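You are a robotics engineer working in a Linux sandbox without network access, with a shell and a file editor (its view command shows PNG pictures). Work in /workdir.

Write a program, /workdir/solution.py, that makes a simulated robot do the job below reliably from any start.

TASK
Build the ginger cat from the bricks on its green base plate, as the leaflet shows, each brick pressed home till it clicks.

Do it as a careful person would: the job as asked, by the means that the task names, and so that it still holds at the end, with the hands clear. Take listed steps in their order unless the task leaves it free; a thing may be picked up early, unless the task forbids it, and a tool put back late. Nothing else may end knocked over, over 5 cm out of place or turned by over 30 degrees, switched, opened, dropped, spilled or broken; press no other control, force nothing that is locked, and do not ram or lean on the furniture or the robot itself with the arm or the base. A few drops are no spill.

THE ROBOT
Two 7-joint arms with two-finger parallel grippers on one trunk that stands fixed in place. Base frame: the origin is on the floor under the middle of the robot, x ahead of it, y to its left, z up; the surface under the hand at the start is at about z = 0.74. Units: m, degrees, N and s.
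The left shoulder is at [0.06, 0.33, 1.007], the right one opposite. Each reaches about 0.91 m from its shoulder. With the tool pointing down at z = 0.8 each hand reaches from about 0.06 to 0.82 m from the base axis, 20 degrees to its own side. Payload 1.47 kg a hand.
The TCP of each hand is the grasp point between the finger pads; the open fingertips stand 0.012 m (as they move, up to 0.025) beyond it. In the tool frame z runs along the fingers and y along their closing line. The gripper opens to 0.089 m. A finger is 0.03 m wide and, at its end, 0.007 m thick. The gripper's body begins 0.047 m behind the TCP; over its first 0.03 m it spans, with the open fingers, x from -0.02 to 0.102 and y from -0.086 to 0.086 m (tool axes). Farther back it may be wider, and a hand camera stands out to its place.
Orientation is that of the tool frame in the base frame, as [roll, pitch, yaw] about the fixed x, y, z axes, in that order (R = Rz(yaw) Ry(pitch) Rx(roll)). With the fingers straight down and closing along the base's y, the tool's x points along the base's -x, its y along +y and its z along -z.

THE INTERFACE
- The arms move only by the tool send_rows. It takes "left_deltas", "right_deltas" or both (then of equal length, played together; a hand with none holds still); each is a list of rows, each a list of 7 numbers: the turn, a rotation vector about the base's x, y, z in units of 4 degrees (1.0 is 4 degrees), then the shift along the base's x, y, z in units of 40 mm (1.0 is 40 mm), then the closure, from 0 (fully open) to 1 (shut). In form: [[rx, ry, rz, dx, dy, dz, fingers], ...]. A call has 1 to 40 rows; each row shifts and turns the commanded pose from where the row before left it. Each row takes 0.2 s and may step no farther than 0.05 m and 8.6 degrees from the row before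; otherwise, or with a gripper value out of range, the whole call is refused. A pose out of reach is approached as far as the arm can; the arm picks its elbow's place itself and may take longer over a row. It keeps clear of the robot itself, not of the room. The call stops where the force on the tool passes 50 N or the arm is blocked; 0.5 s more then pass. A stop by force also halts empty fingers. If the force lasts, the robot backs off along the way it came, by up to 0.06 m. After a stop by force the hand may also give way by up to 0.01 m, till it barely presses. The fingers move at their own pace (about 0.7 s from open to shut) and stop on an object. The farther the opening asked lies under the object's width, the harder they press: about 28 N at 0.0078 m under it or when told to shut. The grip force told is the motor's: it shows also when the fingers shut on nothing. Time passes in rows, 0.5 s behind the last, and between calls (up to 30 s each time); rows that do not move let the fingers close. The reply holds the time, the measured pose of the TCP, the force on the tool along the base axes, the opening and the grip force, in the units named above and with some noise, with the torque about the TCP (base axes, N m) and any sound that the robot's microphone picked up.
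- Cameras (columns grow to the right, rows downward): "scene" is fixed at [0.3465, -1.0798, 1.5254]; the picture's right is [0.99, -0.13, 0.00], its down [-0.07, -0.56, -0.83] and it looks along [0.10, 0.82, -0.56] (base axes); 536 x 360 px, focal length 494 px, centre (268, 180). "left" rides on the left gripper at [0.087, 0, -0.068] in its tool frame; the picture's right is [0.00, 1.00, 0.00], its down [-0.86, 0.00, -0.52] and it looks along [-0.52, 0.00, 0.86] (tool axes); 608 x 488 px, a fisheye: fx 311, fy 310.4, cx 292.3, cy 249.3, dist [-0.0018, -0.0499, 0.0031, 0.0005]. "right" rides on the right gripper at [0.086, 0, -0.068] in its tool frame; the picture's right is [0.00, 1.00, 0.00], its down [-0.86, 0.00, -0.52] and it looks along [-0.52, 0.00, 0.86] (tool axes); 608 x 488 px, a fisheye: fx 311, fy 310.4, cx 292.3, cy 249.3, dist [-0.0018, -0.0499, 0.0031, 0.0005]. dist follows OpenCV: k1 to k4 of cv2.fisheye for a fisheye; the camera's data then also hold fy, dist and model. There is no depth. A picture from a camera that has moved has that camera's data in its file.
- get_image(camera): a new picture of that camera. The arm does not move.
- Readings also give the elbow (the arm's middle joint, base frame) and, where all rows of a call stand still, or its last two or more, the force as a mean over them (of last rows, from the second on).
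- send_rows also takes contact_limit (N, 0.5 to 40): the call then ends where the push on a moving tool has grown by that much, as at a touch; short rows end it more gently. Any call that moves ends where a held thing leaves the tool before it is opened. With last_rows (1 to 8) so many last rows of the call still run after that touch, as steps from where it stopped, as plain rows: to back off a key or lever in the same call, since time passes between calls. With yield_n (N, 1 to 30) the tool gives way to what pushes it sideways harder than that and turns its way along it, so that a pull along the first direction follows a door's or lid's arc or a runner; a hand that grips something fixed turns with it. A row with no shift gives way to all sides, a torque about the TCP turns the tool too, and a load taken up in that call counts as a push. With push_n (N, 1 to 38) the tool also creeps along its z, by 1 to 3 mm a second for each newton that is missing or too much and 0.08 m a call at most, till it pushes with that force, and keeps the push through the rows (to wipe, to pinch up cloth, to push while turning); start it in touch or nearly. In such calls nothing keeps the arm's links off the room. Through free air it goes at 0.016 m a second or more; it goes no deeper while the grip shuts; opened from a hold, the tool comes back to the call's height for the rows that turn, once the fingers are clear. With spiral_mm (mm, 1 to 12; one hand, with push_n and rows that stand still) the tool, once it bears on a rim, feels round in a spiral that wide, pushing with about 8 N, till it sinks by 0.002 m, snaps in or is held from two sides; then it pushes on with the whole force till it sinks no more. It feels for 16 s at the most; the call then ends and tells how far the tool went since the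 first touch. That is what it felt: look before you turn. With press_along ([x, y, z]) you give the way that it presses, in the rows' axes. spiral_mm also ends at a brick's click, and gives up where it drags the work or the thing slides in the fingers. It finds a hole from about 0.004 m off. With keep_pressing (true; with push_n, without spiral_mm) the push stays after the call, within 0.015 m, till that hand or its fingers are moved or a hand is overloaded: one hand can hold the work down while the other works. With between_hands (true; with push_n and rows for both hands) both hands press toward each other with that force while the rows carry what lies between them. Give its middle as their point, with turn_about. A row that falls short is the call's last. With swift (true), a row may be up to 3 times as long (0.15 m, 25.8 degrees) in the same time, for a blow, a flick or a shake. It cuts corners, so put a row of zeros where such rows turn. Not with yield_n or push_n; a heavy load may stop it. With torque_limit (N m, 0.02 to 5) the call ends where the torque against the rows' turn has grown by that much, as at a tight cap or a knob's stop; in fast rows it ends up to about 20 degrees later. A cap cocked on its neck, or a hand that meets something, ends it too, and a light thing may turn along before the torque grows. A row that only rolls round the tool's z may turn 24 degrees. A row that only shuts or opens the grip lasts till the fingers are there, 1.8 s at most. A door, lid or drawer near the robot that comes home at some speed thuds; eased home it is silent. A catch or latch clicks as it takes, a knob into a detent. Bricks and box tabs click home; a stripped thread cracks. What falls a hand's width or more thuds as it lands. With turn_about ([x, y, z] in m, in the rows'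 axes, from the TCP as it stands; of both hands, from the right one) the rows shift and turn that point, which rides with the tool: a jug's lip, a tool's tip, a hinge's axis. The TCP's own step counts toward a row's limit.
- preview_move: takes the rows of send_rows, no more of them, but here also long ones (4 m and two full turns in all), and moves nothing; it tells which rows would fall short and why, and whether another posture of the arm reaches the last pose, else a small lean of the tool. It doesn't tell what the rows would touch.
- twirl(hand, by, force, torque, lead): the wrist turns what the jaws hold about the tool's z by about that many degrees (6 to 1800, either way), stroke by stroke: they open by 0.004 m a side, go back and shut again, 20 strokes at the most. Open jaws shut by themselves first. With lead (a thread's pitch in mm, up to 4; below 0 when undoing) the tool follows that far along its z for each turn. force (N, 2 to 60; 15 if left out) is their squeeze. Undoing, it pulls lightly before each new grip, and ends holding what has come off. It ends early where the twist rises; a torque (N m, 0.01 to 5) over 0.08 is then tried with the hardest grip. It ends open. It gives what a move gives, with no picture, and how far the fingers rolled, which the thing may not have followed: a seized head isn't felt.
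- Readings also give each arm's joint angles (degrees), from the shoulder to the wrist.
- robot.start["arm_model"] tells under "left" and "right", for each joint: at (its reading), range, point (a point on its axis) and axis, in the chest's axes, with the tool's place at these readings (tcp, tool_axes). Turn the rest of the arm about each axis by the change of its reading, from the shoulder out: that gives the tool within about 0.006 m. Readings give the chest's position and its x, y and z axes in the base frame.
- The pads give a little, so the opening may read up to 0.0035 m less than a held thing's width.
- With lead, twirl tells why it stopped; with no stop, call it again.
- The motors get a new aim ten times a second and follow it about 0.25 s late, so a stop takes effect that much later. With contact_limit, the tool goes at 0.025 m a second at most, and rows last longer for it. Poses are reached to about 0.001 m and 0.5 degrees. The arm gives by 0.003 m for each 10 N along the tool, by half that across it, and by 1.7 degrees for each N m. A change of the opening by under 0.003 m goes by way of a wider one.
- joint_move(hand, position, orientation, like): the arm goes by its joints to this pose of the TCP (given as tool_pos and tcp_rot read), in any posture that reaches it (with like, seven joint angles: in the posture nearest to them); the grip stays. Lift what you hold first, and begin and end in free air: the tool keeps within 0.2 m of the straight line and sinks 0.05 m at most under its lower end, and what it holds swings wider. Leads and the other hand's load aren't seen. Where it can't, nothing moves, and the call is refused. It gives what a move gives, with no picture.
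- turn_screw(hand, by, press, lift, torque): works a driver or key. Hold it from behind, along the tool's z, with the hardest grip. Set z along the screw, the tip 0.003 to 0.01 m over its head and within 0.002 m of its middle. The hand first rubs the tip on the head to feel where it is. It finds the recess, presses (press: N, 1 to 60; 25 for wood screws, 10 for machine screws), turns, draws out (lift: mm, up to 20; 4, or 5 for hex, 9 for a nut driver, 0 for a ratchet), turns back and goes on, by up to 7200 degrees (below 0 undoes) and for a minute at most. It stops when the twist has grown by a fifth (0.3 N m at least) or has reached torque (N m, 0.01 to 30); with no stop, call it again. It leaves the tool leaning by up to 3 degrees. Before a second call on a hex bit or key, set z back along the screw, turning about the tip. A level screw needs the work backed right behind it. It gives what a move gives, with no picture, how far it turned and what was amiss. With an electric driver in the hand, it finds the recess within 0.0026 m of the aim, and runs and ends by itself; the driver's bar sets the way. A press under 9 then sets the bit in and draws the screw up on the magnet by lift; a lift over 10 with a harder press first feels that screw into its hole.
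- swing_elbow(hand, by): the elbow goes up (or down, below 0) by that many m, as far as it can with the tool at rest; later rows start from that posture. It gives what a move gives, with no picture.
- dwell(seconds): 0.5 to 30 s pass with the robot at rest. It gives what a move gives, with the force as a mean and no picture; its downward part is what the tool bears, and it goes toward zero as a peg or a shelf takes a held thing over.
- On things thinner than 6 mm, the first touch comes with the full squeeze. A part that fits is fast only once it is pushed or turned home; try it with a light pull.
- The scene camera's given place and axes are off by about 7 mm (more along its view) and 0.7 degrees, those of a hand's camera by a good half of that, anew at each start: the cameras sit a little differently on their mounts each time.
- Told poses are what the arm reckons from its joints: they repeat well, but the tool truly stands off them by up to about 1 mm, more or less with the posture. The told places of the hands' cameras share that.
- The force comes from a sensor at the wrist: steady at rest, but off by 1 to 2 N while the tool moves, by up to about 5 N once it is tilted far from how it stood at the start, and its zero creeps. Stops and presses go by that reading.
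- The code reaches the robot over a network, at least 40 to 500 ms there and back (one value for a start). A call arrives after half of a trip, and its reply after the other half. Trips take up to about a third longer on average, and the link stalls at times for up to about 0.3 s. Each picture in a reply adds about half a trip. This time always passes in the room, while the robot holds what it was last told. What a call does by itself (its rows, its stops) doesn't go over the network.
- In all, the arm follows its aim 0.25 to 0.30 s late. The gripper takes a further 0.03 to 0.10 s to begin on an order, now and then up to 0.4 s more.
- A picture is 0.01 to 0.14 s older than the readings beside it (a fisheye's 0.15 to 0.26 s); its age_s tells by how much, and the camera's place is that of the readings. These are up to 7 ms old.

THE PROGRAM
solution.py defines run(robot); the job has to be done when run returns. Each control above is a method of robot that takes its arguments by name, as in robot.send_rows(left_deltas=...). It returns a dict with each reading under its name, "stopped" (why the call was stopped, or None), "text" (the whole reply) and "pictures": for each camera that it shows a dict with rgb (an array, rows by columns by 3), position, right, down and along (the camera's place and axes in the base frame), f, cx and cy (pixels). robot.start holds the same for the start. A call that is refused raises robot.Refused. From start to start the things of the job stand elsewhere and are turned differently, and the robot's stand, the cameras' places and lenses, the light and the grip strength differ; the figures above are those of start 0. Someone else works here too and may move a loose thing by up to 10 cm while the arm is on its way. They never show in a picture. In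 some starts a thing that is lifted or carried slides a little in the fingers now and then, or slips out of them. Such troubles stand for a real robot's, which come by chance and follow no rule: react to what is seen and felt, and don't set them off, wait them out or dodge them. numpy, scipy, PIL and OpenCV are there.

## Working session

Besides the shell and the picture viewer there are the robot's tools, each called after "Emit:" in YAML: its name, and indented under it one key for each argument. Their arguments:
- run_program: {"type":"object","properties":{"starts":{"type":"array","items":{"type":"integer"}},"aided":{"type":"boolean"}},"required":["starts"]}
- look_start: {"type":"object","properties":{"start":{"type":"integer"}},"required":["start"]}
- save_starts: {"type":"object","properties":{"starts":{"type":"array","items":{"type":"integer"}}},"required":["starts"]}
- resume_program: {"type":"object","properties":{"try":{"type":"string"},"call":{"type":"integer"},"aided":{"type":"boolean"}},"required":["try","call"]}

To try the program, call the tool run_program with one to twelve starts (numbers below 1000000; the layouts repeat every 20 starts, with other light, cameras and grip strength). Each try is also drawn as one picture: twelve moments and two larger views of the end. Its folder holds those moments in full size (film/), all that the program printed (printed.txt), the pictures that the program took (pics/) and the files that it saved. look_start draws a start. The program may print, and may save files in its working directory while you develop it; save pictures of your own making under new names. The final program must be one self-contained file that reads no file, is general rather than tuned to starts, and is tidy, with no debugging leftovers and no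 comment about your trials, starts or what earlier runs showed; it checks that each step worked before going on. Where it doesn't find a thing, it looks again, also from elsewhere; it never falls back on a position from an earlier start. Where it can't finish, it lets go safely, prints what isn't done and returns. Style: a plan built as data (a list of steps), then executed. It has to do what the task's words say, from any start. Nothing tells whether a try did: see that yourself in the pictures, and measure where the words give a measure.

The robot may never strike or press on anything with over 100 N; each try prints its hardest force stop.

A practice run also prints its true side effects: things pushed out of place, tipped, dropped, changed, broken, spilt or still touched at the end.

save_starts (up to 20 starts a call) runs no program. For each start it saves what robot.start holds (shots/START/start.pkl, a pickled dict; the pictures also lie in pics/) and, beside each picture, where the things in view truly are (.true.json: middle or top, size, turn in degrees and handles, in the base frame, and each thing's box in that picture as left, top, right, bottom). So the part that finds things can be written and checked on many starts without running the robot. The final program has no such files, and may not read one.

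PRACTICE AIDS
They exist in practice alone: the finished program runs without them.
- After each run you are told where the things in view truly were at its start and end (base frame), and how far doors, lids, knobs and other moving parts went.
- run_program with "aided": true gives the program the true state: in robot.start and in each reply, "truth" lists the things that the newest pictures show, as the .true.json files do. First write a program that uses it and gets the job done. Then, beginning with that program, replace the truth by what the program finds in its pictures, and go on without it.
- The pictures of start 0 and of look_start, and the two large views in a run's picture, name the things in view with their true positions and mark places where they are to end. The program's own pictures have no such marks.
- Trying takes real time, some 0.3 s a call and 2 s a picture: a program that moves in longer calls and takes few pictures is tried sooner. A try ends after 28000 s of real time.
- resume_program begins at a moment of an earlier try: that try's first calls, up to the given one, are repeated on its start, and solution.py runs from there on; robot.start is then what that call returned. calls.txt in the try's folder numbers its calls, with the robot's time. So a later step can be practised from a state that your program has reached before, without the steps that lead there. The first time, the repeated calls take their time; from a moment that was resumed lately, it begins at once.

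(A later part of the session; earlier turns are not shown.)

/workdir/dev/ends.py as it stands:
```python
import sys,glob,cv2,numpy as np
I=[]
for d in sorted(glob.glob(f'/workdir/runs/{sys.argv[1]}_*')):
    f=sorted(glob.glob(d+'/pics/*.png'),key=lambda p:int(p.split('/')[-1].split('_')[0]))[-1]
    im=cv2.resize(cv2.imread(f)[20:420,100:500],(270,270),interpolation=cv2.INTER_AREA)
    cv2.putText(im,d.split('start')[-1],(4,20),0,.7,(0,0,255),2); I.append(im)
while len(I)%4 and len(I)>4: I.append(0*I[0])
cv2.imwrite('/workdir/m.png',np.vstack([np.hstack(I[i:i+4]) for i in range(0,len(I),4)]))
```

Emit:
run_program:
  starts: [563,565,568,569,571,573,575,576,562,564,570,574]

```text
start 563: the program ran to its end; ended at 1005 s after 581 calls; force stops 0; side effects: none; picture: runs/030_start563/film.png
truly, at the start (base frame, m): green base plate middle [0.433, -0.035, 0.745], turned -151.0 degrees; white two-by-two brick middle [0.32, -0.101, 0.752], turned 10.0 degrees; white two-by-two brick middle [0.549, -0.049, 0.752], turned 159.0 degrees; orange two-by-two brick middle [0.64, 0.136, 0.752], turned 28.0 degrees; orange two-by-two brick middle [0.357, -0.211, 0.752], turned 125.0 degrees; orange two-by-six brick middle [0.589, 0.238, 0.752], turned 146.0 degrees; orange two-by-two brick middle [0.613, -0.156, 0.752], turned 162.0 degrees; brown two-by-two brick middle [0.577, -0.318, 0.752], turned 7.0 degrees; white two-by-two brick middle [0.618, -0.099, 0.752], turned -160.0 degrees; orange two-by-two brick middle [0.332, -0.446, 0.752], turned 59.0 degrees; red two-by-two building plate middle [0.688, -0.08, 0.745], turned 65.0 degrees; brown two-by-two brick middle [0.418, 0.076, 0.752], turned 151.0 degrees; white two-by-four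 brick middle [0.468, -0.241, 0.752], turned -168.0 degrees; light green one-by-two brick middle [0.311, -0.037, 0.752], turned -32.0 degrees; orange two-by-two brick middle [0.604, 0.062, 0.752], turned 144.0 degrees; light green one-by-two brick middle [0.435, 0.19, 0.752], turned -155.0 degrees
truly, at the end (base frame, m): green base plate middle [0.425, -0.04, 0.745], turned -149.0 degrees; orange two-by-two brick middle [0.467, -0.015, 0.835], turned -149.0 degrees; brown two-by-two brick middle [0.467, -0.015, 0.854], turned 121.0 degrees; brown two-by-two brick middle [0.425, -0.04, 0.816], turned 31.0 degrees; white two-by-four brick middle [0.398, -0.057, 0.841], turned -149.0 degrees; orange two-by-two brick middle [0.453, -0.024, 0.816], turned 31.0 degrees; light green one-by-two brick middle [0.419, -0.044, 0.86], turned 121.0 degrees; orange two-by-two sloped brick middle [0.384, -0.065, 0.88], turned 31.0 degrees; orange two-by-two sloped brick middle [0.412, -0.048, 0.88], turned -149.0 degrees; white round brick middle [0.467, -0.015, 0.873], turned 121.0 degrees
orange 2x2 of panel 3: the fingers did not close on the brick's sides
orange 2x2 of panel 3: the brick is not where it was seen
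The cat is built, and every brick has clicked home.

start 565: the program ran to its end; ended at 1517 s after 759 calls; force stops 0; side effects: none; picture: runs/030_start565/film.png
truly, at the start (base frame, m): green base plate middle [0.669, -0.024, 0.745], turned 93.0 degrees; white two-by-two brick middle [0.436, -0.054, 0.752], turned 124.0 degrees; white two-by-two brick middle [0.519, -0.045, 0.752], turned 149.0 degrees; orange two-by-two brick middle [0.648, 0.097, 0.752], turned 56.0 degrees; orange two-by-two brick middle [0.491, -0.131, 0.752], turned 81.0 degrees; orange two-by-six brick middle [0.461, 0.245, 0.752], turned 148.0 degrees; orange two-by-two brick middle [0.435, -0.413, 0.752], turned -23.0 degrees; brown two-by-two brick middle [0.623, -0.222, 0.752], turned -98.0 degrees; white two-by-two brick middle [0.355, 0.045, 0.752], turned -147.0 degrees; orange two-by-two brick middle [0.539, -0.236, 0.752], turned 39.0 degrees; red two-by-two building plate middle [0.405, -0.125, 0.745], turned 171.0 degrees; brown two-by-two brick middle [0.465, 0.355, 0.752], turned -4.0 degrees; white two-by-four brick middle [0.434, 0.135, 0.752], turned -130.0 degrees; light green one-by-two brick middle [0.501, 0.019, 0.752], turned -73.0 degrees; orange two-by-two brick middle [0.736, 0.3, 0.752], turned -8.0 degrees; light green one-by-two brick middle [0.323, 0.148, 0.752], turned 22.0 degrees
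truly, at the end (base frame, m): green base plate middle [0.663, -0.034, 0.745], turned 91.0 degrees; white two-by-two brick middle [0.663, -0.066, 0.758], turned -89.0 degrees; white two-by-two brick middle [0.663, -0.066, 0.816], turned 1.0 degrees; orange two-by-six brick middle [0.663, -0.034, 0.796], turned 91.0 degrees; orange two-by-two brick middle [0.663, -0.066, 0.777], turned -179.0 degrees; brown two-by-two brick middle [0.662, 0.014, 0.854], turned -179.0 degrees; white two-by-four brick middle [0.663, -0.066, 0.841], turned -89.0 degrees; orange two-by-two brick middle [0.662, 0.014, 0.835], turned -89.0 degrees; light green one-by-two brick middle [0.664, -0.09, 0.861], turned 1.0 degrees; orange two-by-two sloped brick middle [0.663, -0.05, 0.88], turned -89.0 degrees; orange two-by-two sloped brick middle [0.664, -0.082, 0.88], turned 90.0 degrees; white round brick middle [0.662, 0.014, 0.873], turned -179.0 degrees
white 2x2 of panel 2: the brick slipped out of the fingers
brown 2x2 of panel 7: the brick slipped out of the fingers
lime 1x2 of panel 8: the brick is not where it was seen
The cat is built, and every brick has clicked home.

start 568: the program ran to its end; ended at 1178 s after 631 calls; force stops 0; side effects: none; picture: runs/030_start568/film.png
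truly, at the start (base frame, m): green base plate middle [0.375, -0.067, 0.745], turned -108.0 degrees; white two-by-two brick middle [0.228, -0.147, 0.752], turned 99.0 degrees; white two-by-two brick middle [0.489, -0.11, 0.752], turned 70.0 degrees; orange two-by-two brick middle [0.428, 0.383, 0.752], turned 97.0 degrees; orange two-by-two brick middle [0.44, -0.201, 0.752], turned -151.0 degrees; orange two-by-six brick middle [0.333, 0.093, 0.752], turned 168.0 degrees; orange two-by-two brick middle [0.417, -0.34, 0.752], turned -18.0 degrees; brown two-by-two brick middle [0.464, 0.047, 0.752], turned 40.0 degrees; white two-by-two brick middle [0.295, 0.16, 0.752], turned 153.0 degrees; orange two-by-two brick middle [0.267, -0.224, 0.752], turned 62.0 degrees; red two-by-two building plate middle [0.325, 0.339, 0.745], turned 101.0 degrees; brown two-by-two brick middle [0.506, 0.231, 0.752], turned -125.0 degrees; white two-by-four brick middle [0.25, -0.034, 0.752], turned -106.0 degrees; light green one-by-two brick middle [0.554, 0.307, 0.752], turned -84.0 degrees; orange two-by-two brick middle [0.69, 0.165, 0.752], turned -35.0 degrees; light green one-by-two brick middle [0.593, 0.074, 0.752], turned 123.0 degrees
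truly, at the end (base frame, m): green base plate middle [0.369, -0.066, 0.745], turned -108.0 degrees; orange two-by-two brick middle [0.384, -0.021, 0.835], turned -108.0 degrees; orange two-by-two brick middle [0.379, -0.036, 0.816], turned -18.0 degrees; orange two-by-six brick middle [0.369, -0.066, 0.797], turned -108.0 degrees; orange two-by-two brick middle [0.379, -0.036, 0.777], turned 162.0 degrees; brown two-by-two brick middle [0.383, -0.021, 0.854], turned -108.0 degrees; white two-by-two brick middle [0.379, -0.036, 0.758], turned -18.0 degrees; white two-by-four brick middle [0.359, -0.097, 0.841], turned -108.0 degrees; light green one-by-two brick middle [0.366, -0.074, 0.86], turned -18.0 degrees; orange two-by-two sloped brick middle [0.364, -0.081, 0.88], turned -108.0 degrees; orange two-by-two sloped brick middle [0.354, -0.112, 0.88], turned 72.0 degrees; white round brick middle [0.383, -0.021, 0.873], turned -108.0 degrees
brown 2x2 of panel 7: the fingers did not close on the brick's sides
brown 2x2 of panel 7: the brick is not where it was seen
white round of panel 9: the brick slipped out of the fingers
The cat is built, and every brick has clicked home.

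start 569: the program ran to its end; ended at 1008 s after 573 calls; force stops 0; side effects: none; picture: runs/030_start569/film.png
truly, at the start (base frame, m): green base plate middle [0.454, -0.011, 0.745], turned -88.0 degrees; white two-by-two brick middle [0.284, -0.222, 0.752], turned 97.0 degrees; white two-by-two brick middle [0.597, -0.169, 0.752], turned 49.0 degrees; orange two-by-two brick middle [0.305, -0.025, 0.752], turned 94.0 degrees; orange two-by-two brick middle [0.479, -0.192, 0.752], turned -63.0 degrees; orange two-by-six brick middle [0.474, 0.318, 0.752], turned 157.0 degrees; orange two-by-two brick middle [0.472, -0.11, 0.752], turned 70.0 degrees; brown two-by-two brick middle [0.407, -0.241, 0.752], turned 16.0 degrees; white two-by-two brick middle [0.617, 0.142, 0.752], turned 160.0 degrees; orange two-by-two brick middle [0.589, -0.355, 0.752], turned -56.0 degrees; red two-by-two building plate middle [0.572, -0.047, 0.745], turned -16.0 degrees; brown two-by-two brick middle [0.593, 0.239, 0.752], turned -112.0 degrees; white two-by-four brick middle [0.459, 0.164, 0.752], turned -41.0 degrees; light green one-by-two brick middle [0.538, 0.032, 0.752], turned -17.0 degrees; orange two-by-two brick middle [0.637, 0.056, 0.752], turned -39.0 degrees; light green one-by-two brick middle [0.315, 0.249, 0.752], turned 58.0 degrees
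truly, at the end (base frame, m): green base plate middle [0.452, -0.016, 0.745], turned -90.0 degrees; brown two-by-two brick middle [0.452, 0.032, 0.854], turned 90.0 degrees; white two-by-four brick middle [0.452, -0.048, 0.841], turned -90.0 degrees; light green one-by-two brick middle [0.452, -0.072, 0.861], turned 0.0 degrees; orange two-by-two sloped brick middle [0.452, -0.064, 0.88], turned 90.0 degrees; orange two-by-two sloped brick middle [0.452, -0.032, 0.88], turned -90.0 degrees; white round brick middle [0.452, 0.032, 0.873], turned 180.0 degrees
white 2x2 of panel 5: the brick slipped out of the fingers
The cat is built, and every brick has clicked home.

start 571: the program ran to its end; ended at 1371 s after 677 calls; force stops 0; side effects: none; picture: runs/030_start571/film.png
truly, at the start (base frame, m): green base plate middle [0.681, -0.275, 0.745], turned 84.0 degrees; white two-by-two brick middle [0.609, -0.496, 0.752], turned 156.0 degrees; white two-by-two brick middle [0.546, -0.414, 0.752], turned -164.0 degrees; orange two-by-two brick middle [0.488, -0.078, 0.752], turned -118.0 degrees; orange two-by-two brick middle [0.566, -0.222, 0.752], turned 24.0 degrees; orange two-by-six brick middle [0.634, 0.16, 0.752], turned -162.0 degrees; orange two-by-two brick middle [0.583, -0.077, 0.752], turned 17.0 degrees; brown two-by-two brick middle [0.416, -0.135, 0.752], turned 118.0 degrees; white two-by-two brick middle [0.423, 0.107, 0.752], turned 33.0 degrees; orange two-by-two brick middle [0.452, -0.276, 0.752], turned -98.0 degrees; red two-by-two building plate middle [0.649, 0.034, 0.745], turned -123.0 degrees; brown two-by-two brick middle [0.718, -0.062, 0.752], turned 121.0 degrees; white two-by-four brick middle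 [0.454, 0.026, 0.752], turned -71.0 degrees; light green one-by-two brick middle [0.636, -0.037, 0.752], turned -93.0 degrees; orange two-by-two brick middle [0.494, -0.144, 0.752], turned 72.0 degrees; light green one-by-two brick middle [0.552, -0.133, 0.752], turned -6.0 degrees
truly, at the end (base frame, m): green base plate middle [0.675, -0.279, 0.745], turned 84.0 degrees; white two-by-two brick middle [0.672, -0.311, 0.816], turned -6.0 degrees; white two-by-two brick middle [0.672, -0.311, 0.758], turned -6.0 degrees; orange two-by-two brick middle [0.679, -0.248, 0.777], turned -96.0 degrees; orange two-by-two brick middle [0.681, -0.231, 0.835], turned 173.0 degrees; orange two-by-six brick middle [0.675, -0.279, 0.796], turned 84.0 degrees; orange two-by-two brick middle [0.672, -0.311, 0.861], turned -96.0 degrees; brown two-by-two brick middle [0.675, -0.279, 0.816], turned -6.0 degrees; white two-by-two brick middle [0.679, -0.248, 0.758], turned 174.0 degrees; orange two-by-two brick middle [0.672, -0.311, 0.777], turned 84.0 degrees; red two-by-two building plate middle [0.672, -0.311, 0.829], turned -96.0 degrees; brown two-by-two brick middle [0.681, -0.231, 0.854], turned 173.0 degrees; white two-by-four brick middle [0.672, -0.311, 0.841], turned 84.0 degrees; light green one-by-two brick middle [0.674, -0.287, 0.86], turned 174.0 degrees; orange two-by-two brick middle [0.679, -0.247, 0.816], turned -6.0 degrees; light green one-by-two brick middle [0.669, -0.335, 0.861], turned 174.0 degrees
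The cat is built, and every brick has clicked home.

start 573: the program ran to its end; ended at 1231 s after 636 calls; force stops 0; side effects: none; picture: runs/030_start573/film.png
truly, at the start (base frame, m): green base plate middle [0.61, -0.324, 0.745], turned -159.0 degrees; white two-by-two brick middle [0.639, -0.155, 0.752], turned 3.0 degrees; white two-by-two brick middle [0.465, -0.352, 0.752], turned 90.0 degrees; orange two-by-two brick middle [0.443, 0.077, 0.752], turned 153.0 degrees; orange two-by-two brick middle [0.422, -0.451, 0.752], turned 44.0 degrees; orange two-by-six brick middle [0.566, -0.023, 0.752], turned -165.0 degrees; orange two-by-two brick middle [0.488, -0.494, 0.752], turned -166.0 degrees; brown two-by-two brick middle [0.602, -0.478, 0.752], turned -32.0 degrees; white two-by-two brick middle [0.398, 0.002, 0.752], turned -152.0 degrees; orange two-by-two brick middle [0.496, -0.087, 0.752], turned 29.0 degrees; red two-by-two building plate middle [0.626, 0.085, 0.745], turned -155.0 degrees; brown two-by-two brick middle [0.613, 0.178, 0.752], turned -109.0 degrees; white two-by-four brick middle [0.565, -0.135, 0.752], turned -78.0 degrees; light green one-by-two brick middle [0.358, 0.087, 0.752], turned -122.0 degrees; orange two-by-two brick middle [0.52, 0.131, 0.752], turned -14.0 degrees; light green one-by-two brick middle [0.563, 0.258, 0.752], turned -28.0 degrees
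truly, at the end (base frame, m): green base plate middle [0.602, -0.321, 0.745], turned -158.0 degrees; white two-by-two brick middle [0.573, -0.333, 0.816], turned 112.0 degrees; white two-by-two brick middle [0.572, -0.333, 0.758], turned -158.0 degrees; orange two-by-two brick middle [0.647, -0.304, 0.835], turned -158.0 degrees; orange two-by-two brick middle [0.573, -0.333, 0.777], turned -158.0 degrees; orange two-by-six brick middle [0.602, -0.321, 0.797], turned -158.0 degrees; orange two-by-two brick middle [0.632, -0.31, 0.816], turned 112.0 degrees; brown two-by-two brick middle [0.602, -0.321, 0.816], turned 112.0 degrees; white two-by-two brick middle [0.632, -0.31, 0.758], turned -68.0 degrees; orange two-by-two brick middle [0.632, -0.31, 0.777], turned 22.0 degrees; red two-by-two building plate middle [0.573, -0.333, 0.829], turned -158.0 degrees; brown two-by-two brick middle [0.647, -0.304, 0.854], turned 112.0 degrees; white two-by-four brick middle [0.573, -0.333, 0.841], turned 22.0 degrees; light green one-by-two brick middle [0.55, -0.342, 0.861], turned -68.0 degrees; orange two-by-two brick middle [0.573, -0.333, 0.861], turned -158.0 degrees; light green one-by-two brick middle [0.595, -0.324, 0.86], turned -68.0 degrees
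orange 2x2 of panel 3: the brick is not where it was seen
lime 1x2 of panel 8: the brick is not where it was seen
orange slope of panel 9: the brick slipped out of the fingers
The cat is built, and every brick has clicked home.

start 575: the program ran to its end; ended at 1032 s after 583 calls; force stops 0; side effects: none; picture: runs/030_start575/film.png
truly, at the start (base frame, m): green base plate middle [0.53, -0.112, 0.745], turned 162.0 degrees; white two-by-two brick middle [0.532, 0.03, 0.752], turned 163.0 degrees; white two-by-two brick middle [0.353, -0.19, 0.752], turned 98.0 degrees; orange two-by-two brick middle [0.691, 0.228, 0.752], turned 80.0 degrees; orange two-by-two brick middle [0.343, -0.38, 0.752], turned 55.0 degrees; orange two-by-six brick middle [0.643, 0.078, 0.752], turned 144.0 degrees; orange two-by-two brick middle [0.288, 0.03, 0.752], turned 145.0 degrees; brown two-by-two brick middle [0.423, -0.356, 0.752], turned 95.0 degrees; white two-by-two brick middle [0.446, 0.084, 0.752], turned 121.0 degrees; orange two-by-two brick middle [0.424, -0.257, 0.752], turned 145.0 degrees; red two-by-two building plate middle [0.353, 0.281, 0.745], turned -4.0 degrees; brown two-by-two brick middle [0.327, 0.091, 0.752], turned 142.0 degrees; white two-by-four brick middle [0.396, -0.081, 0.752], turned -163.0 degrees; light green one-by-two brick middle [0.493, 0.28, 0.752], turned 87.0 degrees; orange two-by-two brick middle [0.388, 0.003, 0.752], turned 165.0 degrees; light green one-by-two brick middle [0.431, 0.189, 0.752], turned -134.0 degrees
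truly, at the end (base frame, m): green base plate middle [0.52, -0.111, 0.745], turned 160.0 degrees; orange two-by-two brick middle [0.55, -0.122, 0.816], turned -110.0 degrees; brown two-by-two brick middle [0.52, -0.111, 0.816], turned -110.0 degrees; brown two-by-two brick middle [0.565, -0.128, 0.854], turned 160.0 degrees; white two-by-four brick middle [0.49, -0.1, 0.841], turned -21.0 degrees; light green one-by-two brick middle [0.512, -0.108, 0.86], turned 70.0 degrees; orange two-by-two brick middle [0.565, -0.128, 0.835], turned 159.0 degrees; light green one-by-two brick middle [0.467, -0.092, 0.861], turned -111.0 degrees; orange two-by-two sloped brick middle [0.475, -0.094, 0.88], turned -20.0 degrees; orange two-by-two sloped brick middle [0.505, -0.106, 0.88], turned 160.0 degrees; white round brick middle [0.565, -0.128, 0.873], turned -110.0 degrees
white 2x2 of panel 2: the fingers did not close on the brick's sides
white 2x2 of panel 2: the brick is not where it was seen
The cat is built, and every brick has clicked home.

start 576: the program ran to its end; ended at 921 s after 545 calls; force stops 0; side effects: none; picture: runs/030_start576/film.png
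truly, at the start (base frame, m): green base plate middle [0.402, -0.105, 0.745], turned 44.0 degrees; white two-by-two brick middle [0.6, -0.226, 0.752], turned -28.0 degrees; white two-by-two brick middle [0.56, -0.376, 0.752], turned -84.0 degrees; orange two-by-two brick middle [0.549, 0.038, 0.752], turned 135.0 degrees; orange two-by-two brick middle [0.541, -0.243, 0.752], turned -115.0 degrees; orange two-by-six brick middle [0.578, -0.071, 0.752], turned 172.0 degrees; orange two-by-two brick middle [0.372, -0.228, 0.752], turned 125.0 degrees; brown two-by-two brick middle [0.348, -0.375, 0.752], turned -151.0 degrees; white two-by-two brick middle [0.631, 0.218, 0.752], turned -42.0 degrees; orange two-by-two brick middle [0.524, -0.434, 0.752], turned -167.0 degrees; red two-by-two building plate middle [0.418, 0.015, 0.745], turned 11.0 degrees; brown two-by-two brick middle [0.458, 0.135, 0.752], turned 129.0 degrees; white two-by-four brick middle [0.429, -0.443, 0.752], turned 55.0 degrees; light green one-by-two brick middle [0.432, 0.189, 0.752], turned 129.0 degrees; orange two-by-two brick middle [0.638, -0.285, 0.752], turned -101.0 degrees; light green one-by-two brick middle [0.429, 0.247, 0.752], turned -119.0 degrees
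truly, at the end (base frame, m): green base plate middle [0.394, -0.107, 0.745], turned 44.0 degrees; white two-by-two brick middle [0.417, -0.085, 0.758], turned 44.0 degrees; white two-by-two brick middle [0.371, -0.129, 0.758], turned 44.0 degrees; orange two-by-two brick middle [0.371, -0.129, 0.861], turned 44.0 degrees; orange two-by-two brick middle [0.417, -0.085, 0.816], turned 44.0 degrees; orange two-by-six brick middle [0.394, -0.107, 0.797], turned -136.0 degrees; orange two-by-two brick middle [0.371, -0.129, 0.777], turned -136.0 degrees; brown two-by-two brick middle [0.394, -0.107, 0.816], turned 134.0 degrees; white two-by-two brick middle [0.371, -0.129, 0.816], turned 134.0 degrees; orange two-by-two brick middle [0.417, -0.085, 0.777], turned -46.0 degrees; brown two-by-two brick middle [0.428, -0.073, 0.854], turned -136.0 degrees; white two-by-four brick middle [0.371, -0.129, 0.841], turned -136.0 degrees; light green one-by-two brick middle [0.354, -0.146, 0.861], turned -46.0 degrees; orange two-by-two brick middle [0.428, -0.073, 0.835], turned 44.0 degrees; light green one-by-two brick middle [0.388, -0.113, 0.861], turned 135.0 degrees; orange two-by-two sloped brick middle [0.382, -0.118, 0.88], turned -136.0 degrees
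The cat is built, and every brick has clicked home.

start 562: the program ran to its end; ended at 1246 s after 642 calls; force stops 0; side effects: none; picture: runs/030_start562/film.png
truly, at the start (base frame, m): green base plate middle [0.439, -0.046, 0.745], turned -99.0 degrees; white two-by-two brick middle [0.4, -0.426, 0.752], turned 180.0 degrees; white two-by-two brick middle [0.242, 0.029, 0.752], turned -50.0 degrees; orange two-by-two brick middle [0.279, 0.231, 0.752], turned 11.0 degrees; orange two-by-two brick middle [0.306, -0.024, 0.752], turned -165.0 degrees; orange two-by-six brick middle [0.388, 0.315, 0.752], turned -104.0 degrees; orange two-by-two brick middle [0.233, -0.142, 0.752], turned -47.0 degrees; brown two-by-two brick middle [0.456, -0.206, 0.752], turned -178.0 degrees; white two-by-two brick middle [0.251, 0.144, 0.752], turned -45.0 degrees; orange two-by-two brick middle [0.372, -0.29, 0.752], turned 63.0 degrees; red two-by-two building plate middle [0.618, 0.158, 0.745], turned -102.0 degrees; brown two-by-two brick middle [0.617, 0.02, 0.752], turned -18.0 degrees; white two-by-four brick middle [0.508, 0.068, 0.752], turned 25.0 degrees; light green one-by-two brick middle [0.431, 0.142, 0.752], turned 16.0 degrees; orange two-by-two brick middle [0.287, 0.086, 0.752], turned -175.0 degrees; light green one-by-two brick middle [0.513, 0.361, 0.752], turned 85.0 degrees
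truly, at the end (base frame, m): green base plate middle [0.439, -0.045, 0.745], turned -98.0 degrees; orange two-by-six brick middle [0.439, -0.045, 0.797], turned 82.0 degrees; brown two-by-two brick middle [0.439, -0.045, 0.816], turned -8.0 degrees; orange two-by-two brick middle [0.443, -0.014, 0.816], turned -98.0 degrees; brown two-by-two brick middle [0.445, 0.002, 0.854], turned 172.0 degrees; white two-by-four brick middle [0.435, -0.077, 0.841], turned 82.0 degrees; light green one-by-two brick middle [0.431, -0.101, 0.86], turned -8.0 degrees; orange two-by-two sloped brick middle [0.437, -0.061, 0.88], turned -97.0 degrees; orange two-by-two sloped brick middle [0.433, -0.093, 0.88], turned 82.0 degrees; white round brick middle [0.445, 0.002, 0.873], turned 172.0 degrees
lime 1x2 of panel 8: the brick sits askew in the fingers
The cat is built, and every brick has clicked home.

start 564: the program ran to its end; ended at 1159 s after 551 calls; force stops 0; side effects: none; picture: runs/030_start564/film.png
truly, at the start (base frame, m): green base plate middle [0.488, -0.043, 0.745], turned -70.0 degrees; white two-by-two brick middle [0.448, 0.078, 0.752], turned 49.0 degrees; white two-by-two brick middle [0.288, -0.186, 0.752], turned -83.0 degrees; orange two-by-two brick middle [0.372, -0.114, 0.752], turned -66.0 degrees; orange two-by-two brick middle [0.378, 0.056, 0.752], turned 52.0 degrees; orange two-by-six brick middle [0.356, 0.276, 0.752], turned 174.0 degrees; orange two-by-two brick middle [0.37, -0.271, 0.752], turned -168.0 degrees; brown two-by-two brick middle [0.493, -0.167, 0.752], turned -73.0 degrees; white two-by-two brick middle [0.245, 0.153, 0.752], turned 73.0 degrees; orange two-by-two brick middle [0.394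, -0.395, 0.752], turned 70.0 degrees; red two-by-two building plate middle [0.457, 0.242, 0.745], turned -8.0 degrees; brown two-by-two brick middle [0.498, 0.152, 0.752], turned 112.0 degrees; white two-by-four brick middle [0.478, -0.321, 0.752], turned -143.0 degrees; light green one-by-two brick middle [0.388, -0.005, 0.752], turned -44.0 degrees; orange two-by-two brick middle [0.227, -0.066, 0.752], turned 114.0 degrees; light green one-by-two brick middle [0.27, 0.057, 0.752], turned -98.0 degrees
truly, at the end (base frame, m): green base plate middle [0.486, -0.046, 0.745], turned -71.0 degrees; white two-by-two brick middle [0.496, -0.076, 0.816], turned -71.0 degrees; white two-by-two brick middle [0.496, -0.076, 0.758], turned 109.0 degrees; orange two-by-two brick middle [0.47, 0.0, 0.835], turned 109.0 degrees; orange two-by-two brick middle [0.496, -0.076, 0.861], turned -71.0 degrees; orange two-by-six brick middle [0.486, -0.046, 0.797], turned 109.0 degrees; orange two-by-two brick middle [0.475, -0.016, 0.777], turned 19.0 degrees; brown two-by-two brick middle [0.486, -0.046, 0.816], turned 109.0 degrees; white two-by-two brick middle [0.475, -0.016, 0.758], turned -71.0 degrees; orange two-by-two brick middle [0.475, -0.016, 0.816], turned 19.0 degrees; brown two-by-two brick middle [0.47, 0.0, 0.854], turned 19.0 degrees; white two-by-four brick middle [0.496, -0.076, 0.841], turned -71.0 degrees; light green one-by-two brick middle [0.488, -0.053, 0.86], turned -161.0 degrees; orange two-by-two brick middle [0.496, -0.076, 0.777], turned -71.0 degrees; light green one-by-two brick middle [0.504, -0.098, 0.861], turned -161.0 degrees; orange two-by-two sloped brick middle [0.491, -0.06, 0.88], turned -71.0 degrees
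The cat is built, and every brick has clicked home.

start 570: the program ran to its end; ended at 1144 s after 577 calls; force stops 0; side effects: none; picture: runs/030_start570/film.png
truly, at the start (base frame, m): green base plate middle [0.421, 0.058, 0.745], turned -99.0 degrees; white two-by-two brick middle [0.528, 0.068, 0.752], turned -61.0 degrees; white two-by-two brick middle [0.469, -0.395, 0.752], turned 44.0 degrees; orange two-by-two brick middle [0.464, -0.108, 0.752], turned -160.0 degrees; orange two-by-two brick middle [0.576, -0.194, 0.752], turned 149.0 degrees; orange two-by-six brick middle [0.746, 0.176, 0.752], turned 20.0 degrees; orange two-by-two brick middle [0.7, -0.075, 0.752], turned -37.0 degrees; brown two-by-two brick middle [0.669, -0.298, 0.752], turned -130.0 degrees; white two-by-two brick middle [0.517, 0.374, 0.752], turned 162.0 degrees; orange two-by-two brick middle [0.52, -0.036, 0.752], turned 130.0 degrees; red two-by-two building plate middle [0.587, 0.258, 0.745], turned 72.0 degrees; brown two-by-two brick middle [0.427, 0.282, 0.752], turned -55.0 degrees; white two-by-four brick middle [0.59, -0.092, 0.752], turned -65.0 degrees; light green one-by-two brick middle [0.705, 0.252, 0.752], turned -71.0 degrees; orange two-by-two brick middle [0.615, 0.138, 0.752], turned -176.0 degrees; light green one-by-two brick middle [0.651, 0.008, 0.752], turned 45.0 degrees
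truly, at the end (base frame, m): green base plate middle [0.419, 0.057, 0.745], turned -100.0 degrees; brown two-by-two brick middle [0.411, 0.009, 0.854], turned -100.0 degrees; orange two-by-two brick middle [0.414, 0.025, 0.816], turned 170.0 degrees; brown two-by-two brick middle [0.419, 0.057, 0.816], turned -10.0 degrees; white two-by-four brick middle [0.425, 0.088, 0.841], turned -100.0 degrees; light green one-by-two brick middle [0.421, 0.065, 0.86], turned 170.0 degrees; orange two-by-two sloped brick middle [0.422, 0.072, 0.88], turned 80.0 degrees; orange two-by-two sloped brick middle [0.428, 0.104, 0.88], turned -100.0 degrees; white round brick middle [0.411, 0.009, 0.873], turned 80.0 degrees
The cat is built, and every brick has clicked home.

start 574: the program ran to its end; ended at 1172 s after 616 calls; force stops 0; side effects: none; picture: runs/030_start574/film.png
truly, at the start (base frame, m): green base plate middle [0.575, 0.111, 0.745], turned 56.0 degrees; white two-by-two brick middle [0.459, -0.02, 0.752], turned -68.0 degrees; white two-by-two brick middle [0.514, -0.088, 0.752], turned -58.0 degrees; orange two-by-two brick middle [0.637, 0.355, 0.752], turned -113.0 degrees; orange two-by-two brick middle [0.352, -0.277, 0.752], turned -170.0 degrees; orange two-by-six brick middle [0.732, 0.274, 0.752], turned -41.0 degrees; orange two-by-two brick middle [0.628, -0.157, 0.752], turned -73.0 degrees; brown two-by-two brick middle [0.567, -0.07, 0.752], turned -177.0 degrees; white two-by-two brick middle [0.443, 0.205, 0.752], turned 11.0 degrees; orange two-by-two brick middle [0.704, 0.126, 0.752], turned 141.0 degrees; red two-by-two building plate middle [0.334, 0.044, 0.745], turned 106.0 degrees; brown two-by-two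 brick middle [0.582, 0.256, 0.752], turned -21.0 degrees; white two-by-four brick middle [0.384, -0.156, 0.752], turned -8.0 degrees; light green one-by-two brick middle [0.645, 0.235, 0.752], turned -31.0 degrees; orange two-by-two brick middle [0.43, 0.048, 0.752], turned -130.0 degrees; light green one-by-two brick middle [0.51, 0.334, 0.752], turned -86.0 degrees
truly, at the end (base frame, m): green base plate middle [0.571, 0.11, 0.745], turned 59.0 degrees; orange two-by-two brick middle [0.587, 0.138, 0.816], turned 149.0 degrees; orange two-by-six brick middle [0.571, 0.11, 0.797], turned -121.0 degrees; brown two-by-two brick middle [0.596, 0.151, 0.854], turned 59.0 degrees; white two-by-two brick middle [0.554, 0.083, 0.758], turned 149.0 degrees; orange two-by-two brick middle [0.596, 0.151, 0.835], turned -121.0 degrees; brown two-by-two brick middle [0.571, 0.11, 0.816], turned -121.0 degrees; white two-by-four brick middle [0.554, 0.083, 0.841], turned 59.0 degrees; light green one-by-two brick middle [0.567, 0.103, 0.86], turned 149.0 degrees; orange two-by-two brick middle [0.554, 0.083, 0.777], turned 59.0 degrees; light green one-by-two brick middle [0.542, 0.062, 0.861], turned -31.0 degrees; orange two-by-two sloped brick middle [0.546, 0.069, 0.88], turned 59.0 degrees; orange two-by-two sloped brick middle [0.563, 0.097, 0.88], turned -121.0 degrees; white round brick middle [0.596, 0.151, 0.873], turned 59.0 degrees
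orange 2x2 of panel 3: the brick is not where it was seen
The cat is built, and every brick has clicked home.
```

```bash
cd /workdir; cp solution.py keep/solution_030_final.py; cp dev/p[1-4]_*.py keep/; python dev/ends.py 030; python - <<'E'
import glob,cv2,numpy as np
I=[]
for d in sorted(glob.glob('/workdir/runs/030_*')):
    im=cv2.imread(sorted(glob.glob(d+'/film/*.png'))[-1]); im=cv2.resize(im,(440,296),interpolation=cv2.INTER_AREA)
    cv2.putText(im,d[-3:],(4,20),0,.7,(0,0,255),2); I.append(im)
cv2.imwrite('/workdir/m2.png',np.vstack([np.hstack(I[i:i+3]) for i in range(0,12,3)]))
E
```

```text
(no output)
```

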